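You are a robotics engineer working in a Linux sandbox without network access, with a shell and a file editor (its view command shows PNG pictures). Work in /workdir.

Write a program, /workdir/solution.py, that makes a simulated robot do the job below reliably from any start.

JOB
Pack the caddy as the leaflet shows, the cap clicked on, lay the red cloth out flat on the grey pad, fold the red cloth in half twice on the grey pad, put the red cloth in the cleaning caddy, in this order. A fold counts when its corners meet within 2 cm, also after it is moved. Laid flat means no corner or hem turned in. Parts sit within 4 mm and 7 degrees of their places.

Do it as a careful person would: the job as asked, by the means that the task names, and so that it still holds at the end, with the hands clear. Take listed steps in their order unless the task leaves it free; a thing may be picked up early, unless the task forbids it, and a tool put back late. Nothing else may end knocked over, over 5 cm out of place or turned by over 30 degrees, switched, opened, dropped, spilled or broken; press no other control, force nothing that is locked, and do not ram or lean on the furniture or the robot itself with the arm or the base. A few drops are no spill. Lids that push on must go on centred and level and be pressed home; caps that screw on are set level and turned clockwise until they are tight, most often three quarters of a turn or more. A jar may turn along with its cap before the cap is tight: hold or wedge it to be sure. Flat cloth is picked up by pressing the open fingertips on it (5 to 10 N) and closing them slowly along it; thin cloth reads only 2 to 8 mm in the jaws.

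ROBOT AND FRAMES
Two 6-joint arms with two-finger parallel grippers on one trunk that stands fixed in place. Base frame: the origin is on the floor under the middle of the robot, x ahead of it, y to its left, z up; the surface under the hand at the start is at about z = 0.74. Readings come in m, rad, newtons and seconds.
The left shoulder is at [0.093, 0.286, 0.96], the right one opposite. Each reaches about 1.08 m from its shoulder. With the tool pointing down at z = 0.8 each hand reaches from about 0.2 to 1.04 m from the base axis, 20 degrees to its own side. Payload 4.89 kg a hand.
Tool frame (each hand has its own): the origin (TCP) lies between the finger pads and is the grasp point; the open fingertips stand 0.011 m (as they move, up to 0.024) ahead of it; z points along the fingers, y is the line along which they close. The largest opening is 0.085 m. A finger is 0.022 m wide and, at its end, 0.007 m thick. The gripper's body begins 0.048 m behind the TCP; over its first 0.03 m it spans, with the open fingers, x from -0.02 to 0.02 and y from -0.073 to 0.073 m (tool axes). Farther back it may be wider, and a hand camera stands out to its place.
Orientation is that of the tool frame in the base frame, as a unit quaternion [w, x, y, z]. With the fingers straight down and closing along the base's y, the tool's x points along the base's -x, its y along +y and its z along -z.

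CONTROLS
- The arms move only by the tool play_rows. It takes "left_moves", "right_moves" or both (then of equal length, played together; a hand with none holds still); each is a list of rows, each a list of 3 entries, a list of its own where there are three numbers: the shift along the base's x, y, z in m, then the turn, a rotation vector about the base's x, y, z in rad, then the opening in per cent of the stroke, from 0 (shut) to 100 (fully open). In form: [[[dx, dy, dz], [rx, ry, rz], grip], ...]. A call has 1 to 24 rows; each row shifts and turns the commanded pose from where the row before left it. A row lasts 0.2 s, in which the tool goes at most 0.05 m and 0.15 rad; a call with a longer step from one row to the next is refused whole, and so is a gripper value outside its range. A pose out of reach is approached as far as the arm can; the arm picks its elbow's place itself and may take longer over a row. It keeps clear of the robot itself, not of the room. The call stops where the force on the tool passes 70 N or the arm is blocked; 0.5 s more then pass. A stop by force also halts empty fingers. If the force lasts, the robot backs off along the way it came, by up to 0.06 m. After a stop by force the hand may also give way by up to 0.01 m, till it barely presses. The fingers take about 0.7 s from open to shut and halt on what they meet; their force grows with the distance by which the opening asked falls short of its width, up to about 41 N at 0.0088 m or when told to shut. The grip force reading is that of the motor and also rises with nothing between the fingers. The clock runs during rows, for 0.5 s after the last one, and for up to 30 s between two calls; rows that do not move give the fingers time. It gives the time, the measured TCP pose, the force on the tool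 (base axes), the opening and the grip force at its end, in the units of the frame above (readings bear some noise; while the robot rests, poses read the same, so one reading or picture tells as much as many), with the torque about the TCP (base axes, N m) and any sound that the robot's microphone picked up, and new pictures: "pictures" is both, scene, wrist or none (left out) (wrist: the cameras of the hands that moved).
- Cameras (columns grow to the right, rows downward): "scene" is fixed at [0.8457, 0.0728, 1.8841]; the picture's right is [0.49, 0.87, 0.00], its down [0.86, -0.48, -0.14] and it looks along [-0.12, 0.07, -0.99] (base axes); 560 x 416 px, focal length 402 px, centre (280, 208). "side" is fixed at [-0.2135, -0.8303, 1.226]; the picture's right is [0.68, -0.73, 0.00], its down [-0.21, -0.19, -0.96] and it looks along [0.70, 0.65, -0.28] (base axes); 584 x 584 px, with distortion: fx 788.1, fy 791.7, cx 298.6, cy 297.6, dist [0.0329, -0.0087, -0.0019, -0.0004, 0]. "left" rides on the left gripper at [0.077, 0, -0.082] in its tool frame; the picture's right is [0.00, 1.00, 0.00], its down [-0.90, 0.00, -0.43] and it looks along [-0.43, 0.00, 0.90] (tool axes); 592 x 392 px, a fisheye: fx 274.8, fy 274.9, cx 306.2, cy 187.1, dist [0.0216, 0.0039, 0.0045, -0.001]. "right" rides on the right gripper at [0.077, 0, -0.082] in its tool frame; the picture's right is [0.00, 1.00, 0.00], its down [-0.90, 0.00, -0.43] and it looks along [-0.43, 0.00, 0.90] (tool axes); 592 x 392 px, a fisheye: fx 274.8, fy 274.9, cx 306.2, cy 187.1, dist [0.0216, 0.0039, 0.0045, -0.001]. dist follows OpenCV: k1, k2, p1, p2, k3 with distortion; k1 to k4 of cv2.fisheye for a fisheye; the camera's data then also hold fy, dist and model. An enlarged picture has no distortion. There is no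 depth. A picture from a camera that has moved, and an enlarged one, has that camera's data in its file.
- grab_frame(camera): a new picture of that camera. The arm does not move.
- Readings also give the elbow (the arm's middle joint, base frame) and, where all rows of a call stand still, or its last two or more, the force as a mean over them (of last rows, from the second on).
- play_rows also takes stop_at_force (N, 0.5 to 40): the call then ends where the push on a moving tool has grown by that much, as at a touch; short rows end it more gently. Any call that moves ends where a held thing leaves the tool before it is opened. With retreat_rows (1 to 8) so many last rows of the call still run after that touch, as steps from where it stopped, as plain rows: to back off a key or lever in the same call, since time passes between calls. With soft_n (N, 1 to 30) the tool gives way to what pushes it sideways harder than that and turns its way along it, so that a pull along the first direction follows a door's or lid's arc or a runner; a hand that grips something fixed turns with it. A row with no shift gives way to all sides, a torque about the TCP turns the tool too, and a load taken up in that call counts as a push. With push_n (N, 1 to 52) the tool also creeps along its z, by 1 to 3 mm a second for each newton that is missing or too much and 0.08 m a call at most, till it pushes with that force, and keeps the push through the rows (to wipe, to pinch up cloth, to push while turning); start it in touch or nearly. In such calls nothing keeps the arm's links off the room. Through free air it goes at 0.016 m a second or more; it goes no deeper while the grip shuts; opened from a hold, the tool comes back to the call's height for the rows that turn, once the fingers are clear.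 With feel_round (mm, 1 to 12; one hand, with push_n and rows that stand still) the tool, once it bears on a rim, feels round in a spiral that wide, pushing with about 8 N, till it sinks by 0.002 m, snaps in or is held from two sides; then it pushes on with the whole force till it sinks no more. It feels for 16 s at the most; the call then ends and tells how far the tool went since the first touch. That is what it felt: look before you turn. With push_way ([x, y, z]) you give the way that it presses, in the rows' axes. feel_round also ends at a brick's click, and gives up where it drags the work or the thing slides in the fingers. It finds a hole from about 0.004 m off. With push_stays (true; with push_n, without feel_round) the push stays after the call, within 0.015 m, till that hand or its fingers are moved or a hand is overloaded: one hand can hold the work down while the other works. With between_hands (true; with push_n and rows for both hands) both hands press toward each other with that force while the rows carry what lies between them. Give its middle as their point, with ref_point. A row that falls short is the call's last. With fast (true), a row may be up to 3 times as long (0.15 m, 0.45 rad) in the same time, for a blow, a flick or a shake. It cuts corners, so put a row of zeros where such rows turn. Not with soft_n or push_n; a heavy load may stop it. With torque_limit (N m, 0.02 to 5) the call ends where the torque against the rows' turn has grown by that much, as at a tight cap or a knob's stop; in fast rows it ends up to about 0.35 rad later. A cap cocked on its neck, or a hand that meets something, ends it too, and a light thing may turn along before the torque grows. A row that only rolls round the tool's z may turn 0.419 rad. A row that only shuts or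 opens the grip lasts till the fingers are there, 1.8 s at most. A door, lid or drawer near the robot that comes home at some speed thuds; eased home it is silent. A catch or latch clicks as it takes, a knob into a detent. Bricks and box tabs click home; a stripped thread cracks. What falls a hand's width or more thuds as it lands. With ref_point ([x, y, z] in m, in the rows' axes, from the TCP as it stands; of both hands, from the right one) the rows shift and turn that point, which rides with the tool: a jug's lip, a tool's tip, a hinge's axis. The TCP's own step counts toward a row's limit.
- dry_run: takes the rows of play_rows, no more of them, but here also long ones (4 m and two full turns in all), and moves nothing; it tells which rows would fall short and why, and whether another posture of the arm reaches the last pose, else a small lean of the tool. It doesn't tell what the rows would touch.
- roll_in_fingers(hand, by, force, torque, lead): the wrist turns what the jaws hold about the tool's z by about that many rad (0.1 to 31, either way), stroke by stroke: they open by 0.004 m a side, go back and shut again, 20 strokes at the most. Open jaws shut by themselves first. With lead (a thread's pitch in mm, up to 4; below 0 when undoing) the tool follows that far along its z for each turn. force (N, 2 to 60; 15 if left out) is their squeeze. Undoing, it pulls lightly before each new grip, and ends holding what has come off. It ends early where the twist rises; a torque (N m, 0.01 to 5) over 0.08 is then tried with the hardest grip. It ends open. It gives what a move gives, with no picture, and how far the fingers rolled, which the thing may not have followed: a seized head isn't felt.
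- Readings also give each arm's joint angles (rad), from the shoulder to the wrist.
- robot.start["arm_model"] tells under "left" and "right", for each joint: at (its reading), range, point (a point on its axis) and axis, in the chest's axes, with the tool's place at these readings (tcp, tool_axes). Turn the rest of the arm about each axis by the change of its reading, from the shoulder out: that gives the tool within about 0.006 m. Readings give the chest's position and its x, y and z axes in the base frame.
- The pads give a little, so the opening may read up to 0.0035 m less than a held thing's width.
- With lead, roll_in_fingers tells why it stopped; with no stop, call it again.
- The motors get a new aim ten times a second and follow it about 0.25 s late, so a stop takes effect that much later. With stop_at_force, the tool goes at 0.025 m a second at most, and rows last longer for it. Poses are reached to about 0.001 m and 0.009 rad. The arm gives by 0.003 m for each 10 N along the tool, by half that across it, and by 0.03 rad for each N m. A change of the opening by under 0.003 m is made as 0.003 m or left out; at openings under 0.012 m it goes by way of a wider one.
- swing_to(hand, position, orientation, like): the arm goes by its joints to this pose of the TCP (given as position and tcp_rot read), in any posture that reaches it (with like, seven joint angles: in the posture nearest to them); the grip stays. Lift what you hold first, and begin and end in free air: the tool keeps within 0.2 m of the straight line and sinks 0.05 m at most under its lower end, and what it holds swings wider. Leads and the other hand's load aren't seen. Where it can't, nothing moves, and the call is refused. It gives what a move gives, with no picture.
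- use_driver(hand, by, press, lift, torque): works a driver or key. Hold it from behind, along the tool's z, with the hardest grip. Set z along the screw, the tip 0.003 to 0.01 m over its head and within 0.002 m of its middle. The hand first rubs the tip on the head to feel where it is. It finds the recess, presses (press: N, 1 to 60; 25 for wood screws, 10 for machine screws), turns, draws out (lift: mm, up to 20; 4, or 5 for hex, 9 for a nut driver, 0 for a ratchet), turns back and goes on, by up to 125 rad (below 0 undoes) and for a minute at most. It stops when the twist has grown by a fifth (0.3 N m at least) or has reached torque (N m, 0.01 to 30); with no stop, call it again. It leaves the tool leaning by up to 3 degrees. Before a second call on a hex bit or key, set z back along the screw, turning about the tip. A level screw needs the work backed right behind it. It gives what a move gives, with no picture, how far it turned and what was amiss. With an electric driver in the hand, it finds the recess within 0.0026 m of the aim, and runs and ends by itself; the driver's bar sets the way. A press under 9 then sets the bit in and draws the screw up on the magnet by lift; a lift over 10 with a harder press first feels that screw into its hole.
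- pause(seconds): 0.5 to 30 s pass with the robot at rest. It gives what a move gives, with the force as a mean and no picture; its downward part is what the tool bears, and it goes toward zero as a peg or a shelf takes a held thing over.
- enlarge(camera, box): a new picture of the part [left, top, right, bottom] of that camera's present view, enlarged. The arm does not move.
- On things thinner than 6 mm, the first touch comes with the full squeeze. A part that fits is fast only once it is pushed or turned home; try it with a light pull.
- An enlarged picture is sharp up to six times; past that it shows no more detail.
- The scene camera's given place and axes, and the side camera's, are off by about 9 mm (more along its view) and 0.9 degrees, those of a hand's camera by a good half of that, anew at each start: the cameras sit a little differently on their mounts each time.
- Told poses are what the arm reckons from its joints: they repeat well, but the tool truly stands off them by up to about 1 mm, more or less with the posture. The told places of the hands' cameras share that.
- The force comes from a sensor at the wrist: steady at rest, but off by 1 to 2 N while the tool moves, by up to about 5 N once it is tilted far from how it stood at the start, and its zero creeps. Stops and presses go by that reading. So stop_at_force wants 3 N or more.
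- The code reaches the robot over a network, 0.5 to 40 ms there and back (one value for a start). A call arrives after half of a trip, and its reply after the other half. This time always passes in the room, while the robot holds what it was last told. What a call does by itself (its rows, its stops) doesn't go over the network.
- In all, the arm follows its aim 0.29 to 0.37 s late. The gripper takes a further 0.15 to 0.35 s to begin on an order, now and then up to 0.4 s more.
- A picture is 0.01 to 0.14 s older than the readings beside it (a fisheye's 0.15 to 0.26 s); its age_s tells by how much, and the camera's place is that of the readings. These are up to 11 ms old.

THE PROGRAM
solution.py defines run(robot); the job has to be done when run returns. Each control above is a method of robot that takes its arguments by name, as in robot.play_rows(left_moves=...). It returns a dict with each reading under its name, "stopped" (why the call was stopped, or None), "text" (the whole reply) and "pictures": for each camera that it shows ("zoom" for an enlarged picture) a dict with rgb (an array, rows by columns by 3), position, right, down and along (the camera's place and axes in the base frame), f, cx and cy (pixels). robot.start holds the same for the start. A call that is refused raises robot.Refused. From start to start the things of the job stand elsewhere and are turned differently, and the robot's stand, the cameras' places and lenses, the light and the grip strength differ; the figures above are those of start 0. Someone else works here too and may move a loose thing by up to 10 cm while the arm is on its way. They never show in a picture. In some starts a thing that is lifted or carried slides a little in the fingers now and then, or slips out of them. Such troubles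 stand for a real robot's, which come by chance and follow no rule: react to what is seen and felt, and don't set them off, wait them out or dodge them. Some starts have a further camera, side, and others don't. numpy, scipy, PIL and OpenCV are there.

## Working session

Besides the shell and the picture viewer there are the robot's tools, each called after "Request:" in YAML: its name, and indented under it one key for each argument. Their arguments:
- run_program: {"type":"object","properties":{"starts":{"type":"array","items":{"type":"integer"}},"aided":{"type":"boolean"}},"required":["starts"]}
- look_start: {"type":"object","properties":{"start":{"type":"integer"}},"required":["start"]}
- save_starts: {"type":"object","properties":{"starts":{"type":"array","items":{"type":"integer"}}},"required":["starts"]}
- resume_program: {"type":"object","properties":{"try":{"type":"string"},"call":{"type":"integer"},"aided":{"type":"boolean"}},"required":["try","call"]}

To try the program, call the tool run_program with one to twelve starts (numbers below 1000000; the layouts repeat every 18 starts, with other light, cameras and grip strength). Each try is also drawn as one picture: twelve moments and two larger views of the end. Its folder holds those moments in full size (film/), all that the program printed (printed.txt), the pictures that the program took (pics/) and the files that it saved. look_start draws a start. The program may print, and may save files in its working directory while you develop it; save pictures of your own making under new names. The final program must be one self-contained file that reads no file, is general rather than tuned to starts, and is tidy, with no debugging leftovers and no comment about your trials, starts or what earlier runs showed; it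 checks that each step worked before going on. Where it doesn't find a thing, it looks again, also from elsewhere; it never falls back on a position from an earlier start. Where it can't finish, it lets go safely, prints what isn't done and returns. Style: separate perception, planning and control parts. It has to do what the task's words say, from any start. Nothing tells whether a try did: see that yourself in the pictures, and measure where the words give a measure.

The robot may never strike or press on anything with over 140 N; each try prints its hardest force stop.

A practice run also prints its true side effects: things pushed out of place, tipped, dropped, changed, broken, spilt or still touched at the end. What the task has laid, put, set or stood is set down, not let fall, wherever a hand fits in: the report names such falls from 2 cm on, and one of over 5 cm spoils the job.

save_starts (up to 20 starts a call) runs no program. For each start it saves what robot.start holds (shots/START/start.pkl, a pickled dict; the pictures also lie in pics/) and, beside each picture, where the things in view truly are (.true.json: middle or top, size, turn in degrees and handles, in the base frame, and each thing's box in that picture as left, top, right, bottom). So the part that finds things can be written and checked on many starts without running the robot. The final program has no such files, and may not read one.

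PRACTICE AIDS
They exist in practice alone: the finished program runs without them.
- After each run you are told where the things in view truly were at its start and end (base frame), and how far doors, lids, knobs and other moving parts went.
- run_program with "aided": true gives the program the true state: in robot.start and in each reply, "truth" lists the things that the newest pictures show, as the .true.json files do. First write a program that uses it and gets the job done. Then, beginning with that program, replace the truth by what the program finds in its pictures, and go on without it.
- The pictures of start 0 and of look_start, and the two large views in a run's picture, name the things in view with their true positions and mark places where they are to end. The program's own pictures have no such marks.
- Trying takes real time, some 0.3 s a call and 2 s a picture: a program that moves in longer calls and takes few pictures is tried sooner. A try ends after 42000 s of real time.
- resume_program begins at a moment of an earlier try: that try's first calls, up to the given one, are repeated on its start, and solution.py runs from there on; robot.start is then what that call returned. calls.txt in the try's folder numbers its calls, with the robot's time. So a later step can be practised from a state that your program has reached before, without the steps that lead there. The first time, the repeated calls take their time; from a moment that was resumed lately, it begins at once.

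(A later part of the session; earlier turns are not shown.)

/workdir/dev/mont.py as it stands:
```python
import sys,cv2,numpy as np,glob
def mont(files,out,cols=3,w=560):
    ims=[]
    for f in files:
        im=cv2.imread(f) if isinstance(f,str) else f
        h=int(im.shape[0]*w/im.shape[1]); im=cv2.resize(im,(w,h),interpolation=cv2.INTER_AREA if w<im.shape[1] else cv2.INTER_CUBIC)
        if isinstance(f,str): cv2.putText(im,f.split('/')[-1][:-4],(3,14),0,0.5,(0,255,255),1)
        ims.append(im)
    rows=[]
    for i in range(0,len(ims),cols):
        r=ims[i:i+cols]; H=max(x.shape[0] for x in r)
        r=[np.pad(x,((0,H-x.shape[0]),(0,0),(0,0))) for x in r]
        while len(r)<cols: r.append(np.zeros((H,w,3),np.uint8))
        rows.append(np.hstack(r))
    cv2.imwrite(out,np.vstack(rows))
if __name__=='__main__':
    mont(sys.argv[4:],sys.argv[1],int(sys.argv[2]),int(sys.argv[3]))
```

```bash
cd /workdir/dev; cat src/40_cloth.py src/72_survey.py
```

```text
# ======================================================================================
# Perception: the cloth
# ======================================================================================

CLOTH_SIDE = 0.296
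# With no, one and two folds: by how much a side may be short or long, and the outline uneven.
TOLERANCES = ((0.008, 0.012, 0.008), (0.008, 0.008, 0.008), (0.012, 0.01, 0.01))


def disc(radius):
    return cv2.getStructuringElement(cv2.MORPH_ELLIPSE, (2 * radius + 1,) * 2)


class Edge:
    """A stretch of the cloth's outline, with a point for each millimetre and the cloth on its left."""

    def __init__(self, line, merit=0.0):
        self.line, self.merit = line, merit
        self.length = Sheet.STEP * (len(line) - 1)

    def at(self, run):
        """The point this far along, and the way out of the cloth there."""
        index = int(np.clip(run / Sheet.STEP, 0, len(self.line) - 1))
        near = self.line[max(index - 22, 0):index + 23]
        return self.line[index], np.cross(unit(near[-1] - near[0]), UP)


def straight_edge(points, origin, out):
    """The outward normal and the offset of the line through points that face about this way from the origin."""
    side = np.cross(UP, out)
    depth, across, weights = (points - origin) @ out, (points - origin) @ side, np.ones(len(points))
    if len(points) < 20:
        raise Trouble("an edge of the cloth is not to be seen")
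    for scale in (0.008, 0.004, 0.002, 0.002):
        slope, offset = np.polyfit(across, depth, 1, w=weights)
        inside = offset + slope * across - depth
        weights = 1 / (1 + (inside / np.where(inside > 0, scale, 2 * scale)) ** 2)
    normal = unit(out - slope * side)
    return normal, normal @ (origin + offset * out)


def meeting(first, second, height):
    """Where two straight edges meet."""
    return at_height(np.linalg.solve([first[0][:2], second[0][:2]], [first[1], second[1]]), height)


class Sheet:
    """The cloth as one view shows it, laid onto a level plane; share is how much of it lies open."""

    STEP = 0.001

    def __init__(self, view, centre, size, table):
        self.plan = Plan(centre, size, self.STEP)
        self.rgb = cv2.GaussianBlur(self.plan.picture(view), (0, 0), 0.8)
        self.colours = Colours(self.rgb)
        self.seen = self.plan.seen(view) & within(table, self.plan.points, -0.004)
        self.mask = self.segment()
        self.share = self.mask.sum() * (self.STEP / CLOTH_SIDE) ** 2
        self.outline = np.zeros((0, 3))
        if self.share:
            contour = cv2.findContours(self.mask, cv2.RETR_EXTERNAL, cv2.CHAIN_APPROX_NONE)[0][0]
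            self.outline = self.evenly(self.plan.point(contour[:, 0]))

    def segment(self):
        """The checks that are red or pink, and the white ones among and beside them."""
        colours = self.colours
        pink = cv2.morphologyEx((colours.pink & self.seen).astype(np.uint8), cv2.MORPH_OPEN, disc(1))
        labels, count = ndimage.label(cv2.morphologyEx(pink, cv2.MORPH_CLOSE, disc(10)))
        sizes = np.bincount(labels.ravel(), minlength=2)[1:]
        if sizes.max() * self.STEP ** 2 < 0.001:
            return np.zeros_like(pink)
        core = ndimage.binary_fill_holes(labels == 1 + sizes.argmax()).astype(np.uint8)
        weight = (core & pink).astype(np.float32)
        red = self.rgb[..., 0]
        usual = cv2.blur(red * weight, (61, 61)) / (cv2.blur(weight, (61, 61)) + 1e-6)
        white = ((red > 0.72 * usual) & (colours.redness > -0.1) & ~colours.wood & ~colours.yellow
                 & (cv2.dilate(core, disc(22)) > 0) & self.seen)
        mask = cv2.morphologyEx((white | (weight > 0)).astype(np.uint8), cv2.MORPH_OPEN, disc(1))
        mask = cv2.morphologyEx(mask | cv2.erode(core, disc(5)), cv2.MORPH_CLOSE, disc(2))
        labels, _ = ndimage.label(mask)
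        return ndimage.binary_fill_holes(
            labels == 1 + np.bincount(labels.ravel())[1:].argmax()).astype(np.uint8)

    def evenly(self, points):
        """A closed line, smoothed, counterclockwise and with a point for each millimetre."""
        points = ndimage.gaussian_filter1d(points, 1.2, axis=0, mode="wrap")
        if np.cross(points - points.mean(0), np.roll(points, -1, 0) - points)[:, 2].sum() < 0:
            points = points[::-1]
        points = np.vstack([points, points[:1]])
        run = np.append(0.0, np.cumsum(np.linalg.norm(np.diff(points, axis=0), axis=1)))
        return np.column_stack([np.interp(np.arange(0, run[-1], self.STEP), run, c) for c in points.T])

    def bends(self, reach=16):
        """By how much the outline turns left round each of its points."""
        line = self.outline
        ahead, behind = np.roll(line, -reach, 0) - line, line - np.roll(line, reach, 0)
        return np.arctan2(np.cross(behind, ahead)[:, 2], (behind * ahead).sum(1))

    def alignment(self):
        """0 to 1 for each point of the outline: how well the checks run along it, as at a hem."""
        line = ndimage.gaussian_filter1d(self.outline, 6, axis=0, mode="wrap")
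        inward = np.cross(UP, np.roll(line, -1, 0) - np.roll(line, 1, 0))
        inward /= np.linalg.norm(inward, axis=1, keepdims=True)
        cells = self.plan.cell(line[:, None] + np.arange(0.003, 0.0245, self.STEP)[:, None] * inward[:, None])
        strip = cv2.remap(self.colours.redness.astype(np.float32), *np.float32(cells.transpose(2, 0, 1)),
                          cv2.INTER_LINEAR)

        def along(values):
            return ndimage.uniform_filter1d(values, 43, axis=0, mode="wrap")

        base = along(strip).mean(1) ** 2
        stripes = along(strip).var(1) * np.maximum(along(strip.mean(1) ** 2) - base, 0.0)
        return 2 * np.sqrt(stripes) / (along((strip ** 2).mean(1)) - base + 1e-9)

    def hems(self):
        """Stretches of the outline that are hems rather than folds, the best first."""
        count, bends = len(self.outline), self.bends()
        peaks = (bends == ndimage.maximum_filter1d(bends, 21, mode="wrap")) & (bends > 0.55)
        worth = np.clip(self.alignment() - 0.55, -0.2, 0.25) / 0.25
        worth[peaks & (bends > 1.15) | (bends < -1.0)] = -count
        line, peaks, hems = np.vstack([self.outline] * 3), np.flatnonzero(np.tile(peaks, 3)), []
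        first, size = np.meshgrid(np.arange(count, 2 * count, 2), np.arange(60, min(300, count // 2), 2))
        early, late = line[first + 30] - line[first], line[first + size] - line[first + size - 30]
        least = 0.7 if self.share > 0.35 else 0.15
        straight = (early * late).sum(-1) > least * (early ** 2).sum(-1)
        while first.size:
            total = np.cumsum(np.tile(worth, 3))
            merits = np.where(straight, total[first + size] - total[first - 1], 0.0)
            if merits.max() < 25:
                break
            a, b = first.flat[merits.argmax()], (first + size).flat[merits.argmax()]
            worth[np.arange(a, b) % count] = -count
            a = min(peaks[(peaks > a - 36) & (peaks < a + 10)], key=lambda i: abs(i - a), default=a)
            b = min(peaks[(peaks < b + 36) & (peaks > b - 10)], key=lambda i: abs(i - b), default=b)
            hems.append(Edge(line[a:b + 1], self.STEP * merits.max()))
        return hems

    def tips(self, shunned=None):
        """Where the outline juts out; first what looks like a corner and is far from the shunned point."""
        bends, aligned = self.bends(25), self.alignment()
        peaks = np.flatnonzero((bends == ndimage.maximum_filter1d(bends, 41, mode="wrap")) & (bends > 0.5))
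        scores = np.minimum(bends, 1.6) + np.roll(aligned, 28) + np.roll(aligned, -28)
        if shunned is not None:
            scores += 10 * np.linalg.norm(self.outline - shunned, axis=1)
        return self.outline[peaks[np.argsort(-scores[peaks])]]

    def ends(self):
        """The two points of the outline that lie farthest apart."""
        points = self.outline[::3]
        return points[list(np.unravel_index(cdist(points, points).argmax(), (len(points),) * 2))]

    def at(self, layer, points):
        """What a layer of the plan holds at these points."""
        cells = np.clip(self.plan.cell(points).round().astype(int), 0, len(layer) - 1)
        return layer[cells[:, 1], cells[:, 0]]

    def in_view(self, points):
        """Which of the points are well away from the table's edge and from what hides the cloth."""
        return self.at(cv2.erode(self.seen.astype(np.uint8), disc(6)), points) > 0

    def end(self, corner, out, way):
        """The Pose of the doubled cloth's end that faces about out: at its corners, with x toward its spine."""
        line = self.outline[self.in_view(self.outline)]
        inward, onward = (corner - line) @ out, (line - corner) @ way
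        end = straight_edge(line[(np.abs(inward) < 0.025) & (np.abs(onward - 0.075) < 0.055)], corner, out)
        hem = straight_edge(line[(np.abs(onward) < 0.025) & (np.abs(inward - 0.05) < 0.03)], corner, -way)
        return Pose(meeting(end, hem, corner[2]), turn(UP * (bearing(way) + bearing(end[0]) - bearing(out))))

    def depth(self, points):
        """How far inside the outline the points lie; below zero outside."""
        return (np.where(self.at(self.mask, points) > 0, 1.0, -1.0)
                * cdist(np.asarray(points)[:, :2], self.outline[:, :2]).min(1))


class Quad:
    """Four straight edges fitted to a sheet's outline; edge i runs from corner i to the next."""

    def __init__(self, sheet):
        self.sheet, line = sheet, sheet.outline[sheet.in_view(sheet.outline)]
        middle, _, angle = cv2.minAreaRect((1000 * sheet.outline[:, :2]).astype(np.float32))
        middle, edges = at_height(np.array(middle) / 1000, sheet.plan.z), []
        for quarter in range(4):
            out = heading(wrap(math.radians(angle), math.pi / 2) + quarter * math.pi / 2)
            depth, across = (line - middle) @ out, np.abs((line - middle) @ np.cross(UP, out))
            near = (depth > 0.6 * depth.max(initial=0.0)) & (across < 0.85 * across.max(initial=0.0))
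            edges.append(straight_edge(line[near], middle, out))
        self.outs, offsets = map(np.array, zip(*edges))
        self.corners = np.array([meeting(edges[i - 1], edges[i], middle[2]) for i in range(4)])
        self.middle = self.corners.mean(0)
        self.lengths = np.linalg.norm(np.roll(self.corners, -1, 0) - self.corners, axis=1)
        self.blunt = cdist(self.corners, sheet.outline).min(1) * sheet.in_view(self.corners)
        inside = offsets - line @ self.outs.T
        self.dents = np.array([inside[inside.argmin(1) == i, i].max(initial=0.0) for i in range(4)])
        self.bulge = -inside.min()

    def midpoint(self, edge):
        return (self.corners[edge] + self.corners[(edge + 1) % 4]) / 2

    def flaw(self, folds):
        """Why this is not the whole cloth, lying neatly with so many folds and a spine at edge 0; None if it is."""
        wanted = CLOTH_SIDE / np.array([1 + (folds > 1), 1 + (folds > 0)] * 2)
        under, over, ragged = TOLERANCES[folds]
        if (wanted - self.lengths).max() > under or (self.lengths - wanted).max() > over:
            return "its sides measure %s mm" % np.round(1000 * self.lengths).astype(int).tolist()
        if max(self.dents.max(), self.bulge, self.blunt.max() - 0.003) > ragged:
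            return "its outline is ragged"
        return None
# ======================================================================================
# Control: looking
# ======================================================================================

FAIR_FIT, GOOD_FIT, SURE_FIT = 0.55, 0.68, 0.79


class Survey:
    """Takes pictures, and keeps the room up to date with what they show."""

    def __init__(self, rig, room):
        self.rig, self.room = rig, room
        self.views = {part: [] for part in PARTS}
        self.cap_known = False

    def begin(self):
        """Finds the pad, and from its outline how each camera sits on its mount."""
        rig, room = self.rig, self.room
        rig.move(PARKING)
        for _ in range(3):
            scene = rig.look("scene")
            room.pad = Pad.spot(scene)
            if room.pad:
                break
        else:
            raise Trouble("the grey pad is not to be seen")
        seen, room.leaflet = room.pad, spot_leaflet(scene, room.pad)
        for _ in range(2):
            views = self.pad_views("left", 1.0) + self.pad_views("right", -1.0)
            guess = next(filter(None, map(Pad.spot, views)), room.pad)
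            room.pad, shares = calibrate(guess, views, 0.05, 0.01)
            log("calibrated", room.pad.p, np.round(shares, 2))  #D
            if np.median(shares) > 0.6:
                break
        room.pad = calibrate(self.touch_pad(), views, 0.005)[0]
        log("touched", room.pad.p)  #D
        rig.park()
        aim_camera(scene, seen.p, room.pad.p)
        calibrate(room.pad, [rig.zoom("scene", room.pad.p, 0.56)], 1e-5)
        room.outline = spot_table(scene, room.pad)
        runs = np.arange(Pad.SIDE / 2, 0.4, 0.002)
        room.brink = runs[within(room.outline, room.pad.apply(np.outer(runs, [-1, 0, 0])))].max(initial=runs[0])

    def touch_brink(self):
        """Feels with the side of the shut fingers just where the table ends."""
        rig, room = self.rig, self.room
        ahead = room.pad.R[:, 0]
        tool = Pose(room.pad.apply([-room.brink - 0.011, -0.05, finger_reach(0.0) - 0.018]),
                    tool_axes(bearing(ahead)))
        rig.travel("right", tool.shifted(-0.04 * ahead), 0.0)
        touched = (rig.move({"right": tool.shifted(-0.008 * ahead)}, step=0.005, stop_at_force=4.0)
                   or rig.move({"right": tool.shifted(0.012 * ahead)}, step=0.001, stop_at_force=3.0))
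        if touched:
            room.brink -= (rig.pose("right").p - tool.p) @ ahead
        log("brink", touched, room.brink, room.pad.p[0] - room.brink, rig.force("right"))  #D
        rig.move({"right": tool.shifted(-0.04 * ahead)})

    def touch_pad(self):
        """The pad's pose, with its height as the shut fingertips feel it."""
        rig, pad = self.rig, self.room.pad
        tool = Pose(pad.apply([-0.08, -0.06, finger_reach(0.0)]), tool_axes())
        rig.travel("right", tool.raised(0.04), 0.0)
        touched = (rig.move({"right": tool.raised(0.006)}, step=0.005, stop_at_force=4.0)
                   or rig.move({"right": tool.raised(-0.008)}, step=0.001, stop_at_force=3.0))
        height = rig.pose("right").p[2] - tool.p[2]
        rig.move({"right": tool.raised(0.04)})
        return pad.raised(height) if touched and abs(height) < 0.006 else pad

    def pad_views(self, hand, side):
        rig, views = self.rig, []
        rig.park(other_hand(hand))
        for yaws, leans in (((0.0,), (0.45,)), ((-1.5 * side, -1.2 * side), (-0.2, 0.0, 0.2)),
                            ((0.0,), (-0.1, 0.1)), ((1.5 * side, 1.2 * side), (-0.2, 0.0, 0.2)),
                            ((2.6 * side, 2.2 * side), (-0.5, -0.7))):
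            pose = plan_look(rig.arms[hand], rig.cameras[hand].mount, self.room.pad.p, 0.38,
                             self.room, yaws, leans)
            if pose:
                rig.travel(hand, pose)
                views.append(rig.look(hand))
        return views

    def screened(self, view, without=None):
        return view.behind(self.room.boxes(without, cloth=False))

    def overview(self):
        """Finds the caddy, the leaflet, the loose parts and the cloth with the scene camera."""
        rig, room = self.rig, self.room
        rig.park()
        scene = rig.look("scene")
        room.leaflet = spot_leaflet(scene, room.pad)
        rough = Caddy.spot(scene, room.table) or room.caddy
        if rough is None:
            raise Trouble("the caddy is not to be seen")
        room.caddy = rough
        zooms = [rig.zoom("scene", rough.raised(Caddy.HEIGHT).p, 0.42)]
        room.caddy = Caddy.refine(rough, [zooms[0].behind(room.part_boxes())], 0.01)[0]
        earlier, room.loose = room.loose, {}
        for part in (BOTTLE, ERASER, BRUSH, CAP):
            if part in room.packed:
                continue
            hints = [scene.on_level(middle, room.table + 0.02)
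                     for middle in colour_blobs(self.screened(scene), part.key, room.outline)[:3]]
            best = FAIR_FIT
            for hint in ([earlier[part].p] if part in earlier else []) + hints:
                view = next((z for z in zooms if z.frames(hint, 75)), None)
                if view is None:
                    view = rig.zoom("scene", hint, 0.42)
                    zooms.append(view)
                best = max(best, self.spot(part, view, best))
                if best > SURE_FIT:
                    break
        room.heap = spot_heap(scene.behind(room.part_boxes()), room.table, room.outline)
        told(self)  #D

    def cloth(self):
        """Finds the caddy and the cloth, and takes the cloth's shape from an enlarged view."""
        rig, room = self.rig, self.room
        for _ in range(3):
            self.overview()
            if room.heap:
                middle = at_height(room.heap.pose.p, room.level_at(room.heap.pose.p) + 0.002)
                size = max(2 * np.linalg.norm(room.heap.half[:2]) + 0.06, 0.3)
                sheet = self.cloth_round(middle, size)
                if sheet.share:
                    return sheet
        raise Trouble("the cloth is not to be seen")

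    def cloth_round(self, middle, size):
        """The cloth as an enlarged view of this size shows it round a point."""
        view = self.rig.zoom("scene", middle, size).behind(self.room.part_boxes() + [self.room.leaflet])
        return Sheet(view, middle, size + 0.04, self.room.outline)

    def cloth_middle(self):
        """The middle of what the scene camera sees of the cloth past the hands; None if it sees none."""
        room = self.room
        heap = spot_heap(self.rig.look("scene").behind(room.part_boxes()), room.table, room.outline)
        return heap and heap.pose.p

    def hollow_under(self, hand):
        """Tells whether the hand's camera sees no cloth just under the middle between its open fingertips."""
        tool = self.rig.pose(hand)
        tips = tool.apply([0.0, 0.0, finger_reach(self.rig.gap(hand))])
        down, across = np.meshgrid(np.arange(0.008, 0.0165, 0.001), np.arange(-0.008, 0.0085, 0.001))
        view = self.rig.zoom(hand, tips, 0.14)
        patch = Colours(view.sample(view.project(tips - down[..., None] * UP + across[..., None] * tool.R[:, 1])))
        log("  hollow under", (patch.pink & (patch.level > 15)).mean()); keep_shot(hand + "_ridge")  #D
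        return (patch.pink & (patch.level > 15)).mean() < 0.4

    def spot(self, part, view, least):
        """Seeks a part in a view and notes its pose if the fit passes least; returns the fit, or zero."""
        view = self.screened(view, part)
        pose, score = spot_part(part, view, self.room.outline, self.room.level_at)
        log("  spot", part.name, view.camera.name, round(score, 2), pose and pose.p)  #D
        if score > least:
            self.room.loose[part], self.views[part] = pose, [view]
            self.cap_known &= part is not CAP
        return score if score > least else 0.0

    def peer(self, hand, point, distance, **choices):
        """Takes the hand's camera to where it looks at the point; tells whether it could."""
        rig = self.rig
        pose = plan_look(rig.arms[hand], rig.cameras[hand].mount, point, distance, self.room, **choices)
        if pose:
            rig.park(other_hand(hand))
            rig.travel(hand, pose, STROKE)
        return pose is not None

    def find(self, part):
        """Looks for a part with the scene camera, then with the hands' cameras all over the table."""
        rig, room = self.rig, self.room
        self.overview()
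        seat = room.seat(part)
        if part not in room.loose or np.linalg.norm((room.loose[part].p - seat.p)[:2]) < 0.03:
            self.check_seat(part)
        if part not in room.loose:
            rig.park()
            view = rig.zoom("scene", room.caddy.p, 0.42).behind(room.part_boxes() + [room.leaflet])
            pose, score = spot_part(part, view, room.outline, lambda _: room.table + Caddy.WALL_HEIGHT, PROPPED)
            log("  on the caddy", round(score, 2), pose and off(rig, part, pose))  #D
            if score > FAIR_FIT:
                room.loose[part], self.views[part] = pose, [view]
                if self.peer("right", pose.p, 0.24, leans=np.arange(0.2, 0.9, 0.1)):
                    self.check_loose("right", part)
        for y, x in itertools.product((0.3, 0.0, -0.3, 0.55, -0.55), (-0.08, 0.16)):
            hand, point = HANDS[y < 0], room.pad.apply([x, y, 0.0])
            if part not in room.loose and self.peer(hand, point, 0.4):
                self.spot(part, rig.zoom(hand, point, 0.42), GOOD_FIT)
        if part not in room.loose:
            raise Trouble("the %s is not to be seen" % part.name)

    def close_up(self, hand, part, pose):
        return self.screened(self.rig.zoom(hand, pose.p, 1.1 * part.size.max() + 0.05), part)

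    def check_loose(self, hand, part):
        """Takes a close look at a loose part, and finds it anew if it has been moved."""
        room = self.room
        view = self.close_up(hand, part, room.loose[part])
        pose, score = refine_part(part, room.loose[part], [view])
        unmoved = np.linalg.norm(pose.p - room.loose[part].p) < 0.004
        log("  check", part.name, round(score, 2), off(self.rig, part, pose))  #D
        if score > GOOD_FIT:
            self.views[part] = self.views[part][-2:] + [view] if unmoved else [view]
            room.loose[part] = refine_part(part, pose, self.views[part], reaches=(0.004, 0.003))[0]
            log("  joint", len(self.views[part]), off(self.rig, part, room.loose[part]))  #D
            return room.loose[part]
        propped, score = refine_part(part, pose, self.views[part][-2:] + [view], PROPPED,
                                     (0.015, 0.008, 0.004, 0.002))
        log("  propped", round(score, 2), off(self.rig, part, propped))  #D
        if not self.spot(part, self.rig.zoom(hand, pose.p, 0.4), max(score - 0.05, FAIR_FIT)):
            if score < GOOD_FIT:
                del room.loose[part]
                raise Trouble("the %s is not where it was seen" % part.name)
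            room.loose[part], self.views[part] = propped, self.views[part] + [view]
        return room.loose[part]

    def in_hand(self, hand):
        """The held part's pose in the tool's frame as the hand's camera shows it; None if it does not."""
        tool, (part, held) = self.rig.pose(hand), self.rig.loads[hand]
        view = self.close_up(hand, part, tool @ held).seen_from(tool)
        tips = Pose([0.0, 0.0, finger_reach(self.rig.gap(hand))])
        guesses = [tips @ Pose(np.zeros(3), turn([0.0, pivot, 0.0])) @ tips.inverse() @ held
                   for pivot in (0.0, 0.15, -0.15)]
        pose, share = max((fit_pose(part, guess, [view], GRIPPED, (0.008, 0.004, 0.002, 0.001))
                           for guess in guesses), key=lambda fit: fit[1])
        log("  in hand", part.name, round(share, 2), (1000 * (pose.p - held.p)).round(1), np.degrees(turn_between(held.R, pose.R)).round(1), off(self.rig, part, tool @ pose))  #D
        return pose if share > 0.35 else None

    def check_cap(self):
        """Looks at an end of the loose cap, to tell its open end from its top."""
        rig, room = self.rig, self.room
        cap = room.loose[CAP]
        for hand in sorted(HANDS, key=lambda h: np.linalg.norm(cap.p - rig.arms[h].base)):
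            endwise = wrap(bearing(cap.R[:, 2]) - rig.arms[hand].outward(cap.p), math.pi)
            choices = {} if abs(cap.R[2, 2]) > 0.7 else dict(
                yaws=endwise + np.array([0.0, 0.5, -0.5, 0.8, -0.8]), leans=(0.35, 0.6))
            if self.peer(hand, cap.p, 0.22, **choices):
                cap = self.check_loose(hand, CAP)
                view = self.views[CAP][-1]
                seen = refine_part(CAP, cap, [view], reaches=(0.003, 0.0015))[0]
                facing = cap.R[:, 2] @ unit(view.pose.p - cap.p)
                log("  hollow", round(hollowness(view, seen), 2), round(facing, 2))  #D
                if abs(facing) > 0.3:
                    if (hollowness(view, seen) > 0.2) == (facing > 0):
                        room.loose[CAP] = Pose(cap.p, cap.R * [1, -1, -1])
                    self.cap_known = True
                    return

    def check_caddy(self, hand, point):
        """Takes a close look at the caddy round a point; returns how far that point has moved."""
        rig, room = self.rig, self.room
        part, held = rig.loads[hand] or (None, None)
        screens = room.part_boxes(part) + (part.boxes(rig.pose(hand) @ held) if part else [])
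        before = room.caddy
        pose, share = Caddy.refine(before, [rig.zoom(hand, point, 0.3).behind(screens)])
        log("  caddy", round(share, 2), caddy_off(rig, pose))  #D
        if share < FAIR_FIT:
            wide = rig.look(hand).behind(screens)
            guesses = [before, Caddy.spot(rig.look("scene"), room.table), Caddy.spot(wide, room.table)]
            pose, share = max((Caddy.refine(guess, [wide], 0.02) for guess in guesses if guess),
                              key=lambda fit: fit[1])
            log("  caddy anew", round(share, 2), caddy_off(rig, pose))  #D
            if share < 0.4:
                raise Trouble("the caddy is not where it was seen")
        room.caddy = pose
        return np.linalg.norm((pose @ before.inverse()).apply(point) - point)

    def track_caddy(self, screen):
        """Looks at the caddy past the hands and a screen."""
        rig, room = self.rig, self.room
        before, screens = room.caddy, room.part_boxes() + [screen]
        pose, share = Caddy.refine(before, [rig.zoom("scene", before.p, 0.42).behind(screens)], 0.01)
        log("  tracked", round(share, 2), caddy_off(rig, pose))  #D
        if share < FAIR_FIT:
            guess = Caddy.spot(rig.look("scene"), room.table) or before
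            pose, share = Caddy.refine(guess, [rig.zoom("scene", guess.p, 0.42).behind([screen])], 0.02)
            log("  tracked anew", round(share, 2), caddy_off(rig, pose))  #D
        if share > FAIR_FIT:
            room.caddy = pose

    def check_seat(self, part):
        """Looks at a part's place; a part that is seen there counts as loose at that pose."""
        room = self.room
        elsewhere, room.loose[part] = room.loose.get(part), room.seat(part).raised(0.01)
        reached = self.peer("right", room.seat(part).p, 0.24, leans=np.arange(0.2, 0.9, 0.1))
        del room.loose[part]
        if not reached:
            raise Trouble("the caddy is out of reach")
        self.check_caddy("right", room.seat(part).p)
        seat = room.seat(part)
        view = self.close_up("right", part, seat)
        fits = [refine_part(part, seat.raised(height), [view], (0.001, 0.001, 0.004, 0.03, 0.03, 0.05),
                            (0.006, 0.004, 0.002)) for height in (0.0, 0.01, 0.02)]
        pose, score = max(fits, key=lambda fit: fit[1] - 4.0 * abs(fit[0].p[2] - seat.p[2]))
        log("  seated", part.name, [round(f[1], 2) for f in fits], (pose.p - seat.p) * 1000, round(part.offset(pose, seat)[1], 3), off(self.rig, part, pose))  #D
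        if score > 0.45:
            room.loose[part], self.views[part] = pose, []
        elif elsewhere:
            room.loose[part] = elsewhere
```

```bash
cd /workdir/dev; ls ../runs | tail -3; cat ../runs/046_start9/log.txt; ls ../runs/046_start9; cat show.sh
```

```text
044_start9
045_start9
046_start9
    t471.1 14  r [ 0.5353 -0.0861  0.7505] gap 0.0 gf 15 F [ 0.3 -0.7  0.7]  
    t473.2 7 {'stop_at_force': 4.0} r [ 0.5681 -0.0857  0.7504] gap 0.0 gf 16 F [-0.3 -0.3  0. ]  
    t476.4 20 {'stop_at_force': 3.0} r [ 0.5782 -0.0854  0.7501] gap 0.0 gf 16 F [-1.4  0.2 -0.1] STOP stopped in row 13 (right hand): the force on the tool changed by as much as was asked; the commanded pose now lies on the row's li 
brink True 0.1898234380405732 0.5891721353189878 [-1.4  0.2 -0.1]
    t477.3 1  r [ 0.5358 -0.0856  0.7498] gap 0.0 gf 16 F [0.1 0.1 0.4]  
    t480.9 14  r [ 0.4499 -0.5     1.0491] gap 0.0 gf 15 F [-0.3  0.3 -0.2]  
overview caddy  heap (array([ 0.775 , -0.0325,  0.7697]), array([0.145 , 0.1475, 0.03  ]))
SHEET 1  area 1.006 true 0.99 [[922, 113, 753], [924, -179, 745], [630, -182, 750], [627, 111, 749]] hems ['300/288', '300/287', '295/274', '294/273'] t482 real 37
  QUAD [[925, -178], [925, 114], [627, 111], [627, -186]] len [292. 298. 298. 298.] blunt [2. 0. 1. 6.] dents [1. 1. 4. 4.] bulge 2
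brink 0.1898234380405732 [ 0.779  -0.0352  0.7437]
  PLAN cost 0.3 way [ 1.  -0.3  0. ]  l [0.776 0.095 0.746] yaw 1.57 lean 0.00 draw -0 -> [0.772 0.07  0.75 ] swing -0.31 lean 0.00 r [ 0.776 -0.165  0.746] yaw 1.57 lean 0.00 draw 0 -> [ 0.692 -0.179  0.75 ] swing -0.31 lean 0.00
    t487.7 16  r [ 0.7772 -0.1654  0.8075] gap 41.9 gf 0 F [-0.5 -0.6  0.7]  
    t491.7 16  l [0.7758 0.0951 0.8074] gap 42.5 gf 0 F [ 0.3 -0.6 -0.4]  
    t494.0 4 {'stop_at_force': 5.0} l [0.7756 0.0955 0.7735] gap 42.5 gf 0 F [ 0.6  0.1 -0.7]  
    t495.9 6 {'push_n': 7.0} l [0.7759 0.0954 0.7673] gap 42.8 gf 0 F [ 0.  -1.1  6.5]  
  press left F 6.5 off 31 z 0.7458
    t498.0 4 {'stop_at_force': 5.0} r [ 0.7764 -0.1657  0.773 ] gap 41.9 gf 0 F [-0.1 -0.6  1. ]  
    t499.9 6 {'push_n': 7.0} r [ 0.7761 -0.1656  0.7674] gap 42.5 gf 1 F [-2.  -0.6  8.3]  
  press right F 8.3 off 2 z 0.7459
    t511.2 13  l [0.776  0.0955 0.7698] gap 4.3 gf 2 F [-0.1 -2.2  6.4] r [ 0.7768 -0.1651  0.7694] gap 4.9 gf 4 F [0.  0.3 7.7]  
    t513.4 4  l [0.7756 0.0959 0.7832] gap 2.3 gf 21 F [ 1.1 -0.2 -0.2] r [ 0.7765 -0.1655  0.7844] gap 2.3 gf 21 F [-0.2 -0.5 -0.7]  
  PINCHED ['l gap 2.3 gf 21', 'r gap 2.3 gf 21']
    t519.0 47  l [0.5447 0.1423 0.8978] gap 2.3 gf 21 F [ 1.6 -0.3 -0.1] r [ 0.4651 -0.1059  0.8979] gap 2.3 gf 21 F [ 0.3 -0.2  0.6]  
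    t524.3 47  l [0.7818 0.0665 0.7721] gap 2.3 gf 21 F [ 1.7 -1.  -0.8] r [ 0.7033 -0.1824  0.7706] gap 2.3 gf 21 F [1.2 0.  0.9]  
  SHOT down 0.5 [[651, 128, 745], [565, -156, 726], [565, -155, 733], [651, 127, 749]] 0.763 ['l gap 2.3 gf 21', 'r gap 2.3 gf 21']
    t526.8 3  l [0.7816 0.0665 0.7772] gap 22.3 gf 0 F [ 2.  -1.3 -0.9]  
    t528.7 6  l [0.821  0.0547 0.7732] gap 22.3 gf 0 F [ 1.6 -0.9 -0.3]  
    t529.6 1  l [0.8206 0.0536 0.8127] gap 22.3 gf 0 F [ 1.3 -1.3 -1. ]  
    t535.4 33  l [ 0.593  -0.0701  0.8554] gap 50.4 gf 0 F [0.3 0.  0.5]  
    t537.9 33  l [ 0.5035 -0.1184  0.7426] gap 50.4 gf 0 F [ 0.4 -0.3 -0.1]  
SHEET 2  area 0.481 true 0.51 [[651, 128, 745], [565, -155, 727], [565, -155, 733], [651, 127, 749]] hems ['264/247', '200/174', '150/137', '111/75'] t539 real 476
  QUAD [[698, -199], [790, 82], [648, 129], [556, -156]] len [296. 149. 299. 148.] blunt [3. 1. 2. 0.] dents [3. 1. 2. 2.] bulge 1
FOLD 1 pairs 01 296 12 6 23 295 30 4 02 296 13 296
CHECKPOINT fold1 t 538.9 pics 4 real 476
  flaw None
    t540.1 1  l [ 0.5035 -0.1238  0.7386] gap 50.4 gf 0 F [ 0.6 -0.1  1. ]  
    t543.3 6 {'stop_at_force': 6.0} l [ 0.5616 -0.1419  0.7375] gap 50.4 gf 0 F [0.1 0.3 1.2]  
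    t548.3 8  l [ 0.561  -0.1412  0.7445] gap 14.4 gf 0 F [ 0.4 -0.5  0.1]  
    t549.6 1  l [ 0.561  -0.1413  0.7445] gap 2.9 gf 20 F [-0.2 -0.1  0. ]  
  PINCHED ['l gap 2.9 gf 20']
  SHOT clamp 0.51 [[651, 128, 745], [563, -156, 744], [564, -156, 745], [651, 127, 749]] 0.761 ['l gap 2.9 gf 20', 'r gap 2.3 gf 21']
    t555.4 14  r [ 0.742  -0.0575  0.8754] gap 2.3 gf 21 F [-2.1  0.5  1.6] l [ 0.6036 -0.0141  0.8727] gap 2.9 gf 21 F [ 2.9 -1.5 -0.3]  
  SHOT mid 0.29 [[648, 127, 745], [609, -16, 887], [610, -16, 885], [648, 125, 749]] 0.887 ['l gap 2.9 gf 22', 'r gap 2.3 gf 20']
SHEET 3  area 0.242 true 0.29 [[648, 127, 745], [609, -16, 887], [610, -16, 885], [648, 125, 749]] hems ['148/135', '169/114', '91/56'] t556 real 703
  QUAD [[753, -53], [790, 91], [645, 127], [608, -25]] len [149. 149. 157. 148.] blunt [1. 1. 2. 2.] dents [0. 1. 2. 1.] bulge 2
  crept [0.6485 0.1287 0.7457] [0.6448 0.1269 0.7457] 4.4926819066704216
    t560.2 14  r [0.783  0.0654 0.7778] gap 2.9 gf 21 F [-1.   0.2  2.8] l [0.6495 0.1098 0.7712] gap 2.9 gf 21 F [ 2.2 -1.5  0.3]  
  SHOT over 0.24 [[649, 131, 745], [659, 123, 767], [657, 118, 766], [650, 129, 752]] 0.772 ['l gap 2.9 gf 21', 'r gap 2.9 gf 21']
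    t562.6 3  r [0.7829 0.0662 0.7811] gap 21.6 gf 0 F [ 1.2 -0.1  0.9]  
    t564.5 6  r [0.8085 0.0559 0.7939] gap 21.6 gf 0 F [0.7 0.1 1.3]  
    t565.6 1  r [0.8085 0.057  0.8341] gap 21.6 gf 0 F [ 0.7 -0.3  0.9]  
  SHOT off 0.24 [[648, 131, 745], [659, 123, 767], [657, 118, 766], [649, 129, 752]] 0.772 ['l gap 2.9 gf 21', 'r gap 21.6 gf 0']
    t568.0 3  l [0.6504 0.1095 0.7793] gap 21.6 gf 0 F [ 1.1  0.4 -0.3]  
    t570.0 6  l [0.6235 0.1179 0.7917] gap 21.6 gf 0 F [ 1.  -0.1  0.4]  
    t570.9 1  l [0.6239 0.1181 0.8316] gap 21.6 gf 0 F [-0.3  0.  -0.5]  
    t574.5 14  l [0.4501 0.4991 1.05  ] gap 21.6 gf 0 F [ 1.2  0.  -0.7]  
    t579.2 20  r [ 0.4508 -0.4991  1.0494] gap 21.6 gf 0 F [0.1 0.  0.3]  
overview caddy err [-0.7 -1.6 -0.6] yaw 0.6/-90.0 heap (array([0.6997, 0.047 , 0.7697]), array([0.0685, 0.0748, 0.03  ]))
SHEET 4  area 0.237 true 0.25 [[648, 131, 745], [656, 131, 757], [651, 120, 753], [649, 130, 749]] hems ['150/129', '179/122', '135/114', '86/61'] t580 real 849
  QUAD [[760, -36], [793, 95], [647, 134], [615, 0]] len [135. 151. 138. 149.] blunt [1. 2. 4. 2.] dents [1. 3. 3. 1.] bulge 3
FOLD 2 its sides measure [135, 151, 138, 149] mm pairs 01 14 12 13 23 11 30 4 02 14 13 11
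CHECKPOINT fold2 t 580.2 pics 10 real 849
TROUBLE the fold is not neat: its sides measure [135, 151, 138, 149] mm
    t585.5 18  l [0.7972 0.0234 0.8004] gap 70.4 gf 0 F [ 0.8 -0.6 -0.6]  
    t587.7 4 {'stop_at_force': 5.0} l [0.7969 0.0242 0.7632] gap 70.4 gf 0 F [ 1.  -0.5 -0.5]  
    t589.6 6 {'push_n': 3.0} l [0.7968 0.0244 0.7599] gap 70.7 gf 0 F [0.  0.6 3.9]  
  press left F 3.9 off 2 z 0.7443
    t593.6 16  l [0.7238 0.0277 0.76  ] gap 70.7 gf 1 F [ 3.4 -0.6  2.6]  
  SHOT shoved 0.24 [[584, 114, 727], [578, 116, 751], [577, 103, 746], [574, 113, 739]] 0.764 ['l gap 70.7 gf 1', 'r gap 21.6 gf 0']
    t595.6 1  l [0.7319 0.0271 0.7607] gap 70.4 gf 0 F [ 1.3  0.  -0.7]  
    t596.5 1  l [0.7324 0.0266 0.8031] gap 70.4 gf 0 F [ 0.1  0.1 -0.6]  
    t600.5 16  l [0.4497 0.4996 1.0486] gap 70.4 gf 0 F [ 0.6 -0.2 -0.3]  
overview caddy err [-0.7 -1.6 -0.5] yaw 0.6/-90.0 heap (array([0.6506, 0.0333, 0.7697]), array([0.0682, 0.0575, 0.03  ]))
SHEET 5  area 0.197 true 0.24 [[584, 114, 727], [578, 116, 751], [577, 103, 746], [574, 113, 739]] hems ['131/117', '134/113', '118/89', '139/67'] t602 real 916
  QUAD failed an edge of the cloth is not to be seen
Traceback (most recent call last):
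  File "solution.py", line 3223, in run
    body(rig, room, survey)
    ~~~~^^^^^^^^^^^^^^^^^^^
  File "solution.py", line 3233, in body
    f.stow(quad, -SIDES[keeper])
    ~~~~~~^^^^^^^^^^^^^^^^^^^^^^
  File "solution.py", line 2976, in stow
    quad, aside = Quad(self.inspect()), open_side * (CLOTH_SIDE / 4 - P["inset"])
                  ~~~~^^^^^^^^^^^^^^^^
  File "solution.py", line 1102, in __init__
    edges.append(straight_edge(line[near], middle, out))
                 ~~~~~~~~~~~~~^^^^^^^^^^^^^^^^^^^^^^^^^
  File "solution.py", line 949, in straight_edge
    raise Trouble("an edge of the cloth is not to be seen")
<run_path>.Trouble: an edge of the cloth is not to be seen

calls.txt
cp.pkl
cp_fold1.pkl
cp_fold2.pkl
film
film.png
log.txt
pics
printed.txt
sheet01.pkl
sheet01.png
sheet02.pkl
sheet02.png
sheet03.pkl
sheet03.png
sheet04.pkl
sheet04.png
sheet05.pkl
sheet05.png
solution.py
tip01_001_side_down.png
tip02_002_l_open.png
tip02_003_l_shut.png
tip02_004_side_clamp.png
tip02_005_side_mid.png
tip03_006_side_over.png
tip03_007_side_off.png
tip04_008_side_shoved.png
d=$(ls -d /workdir/runs/* | tail -1); echo $d; date; grep -vE "^    t" $d/log.txt | cut -c1-200; grep STOP $d/log.txt | cut -c1-250
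cd /workdir; python3 dev/mont.py v/a.png 4 ${1:-450} $d/tip*.png $(ls $d/sheet*.png | tail -1)
```

```bash
cd /workdir; d=runs/046_start9; python3 dev/mont.py v/a.png 4 450 $d/tip*.png $d/sheet02.png $d/sheet03.png $d/sheet04.png $d/sheet05.png
```

```text
(no output)
```

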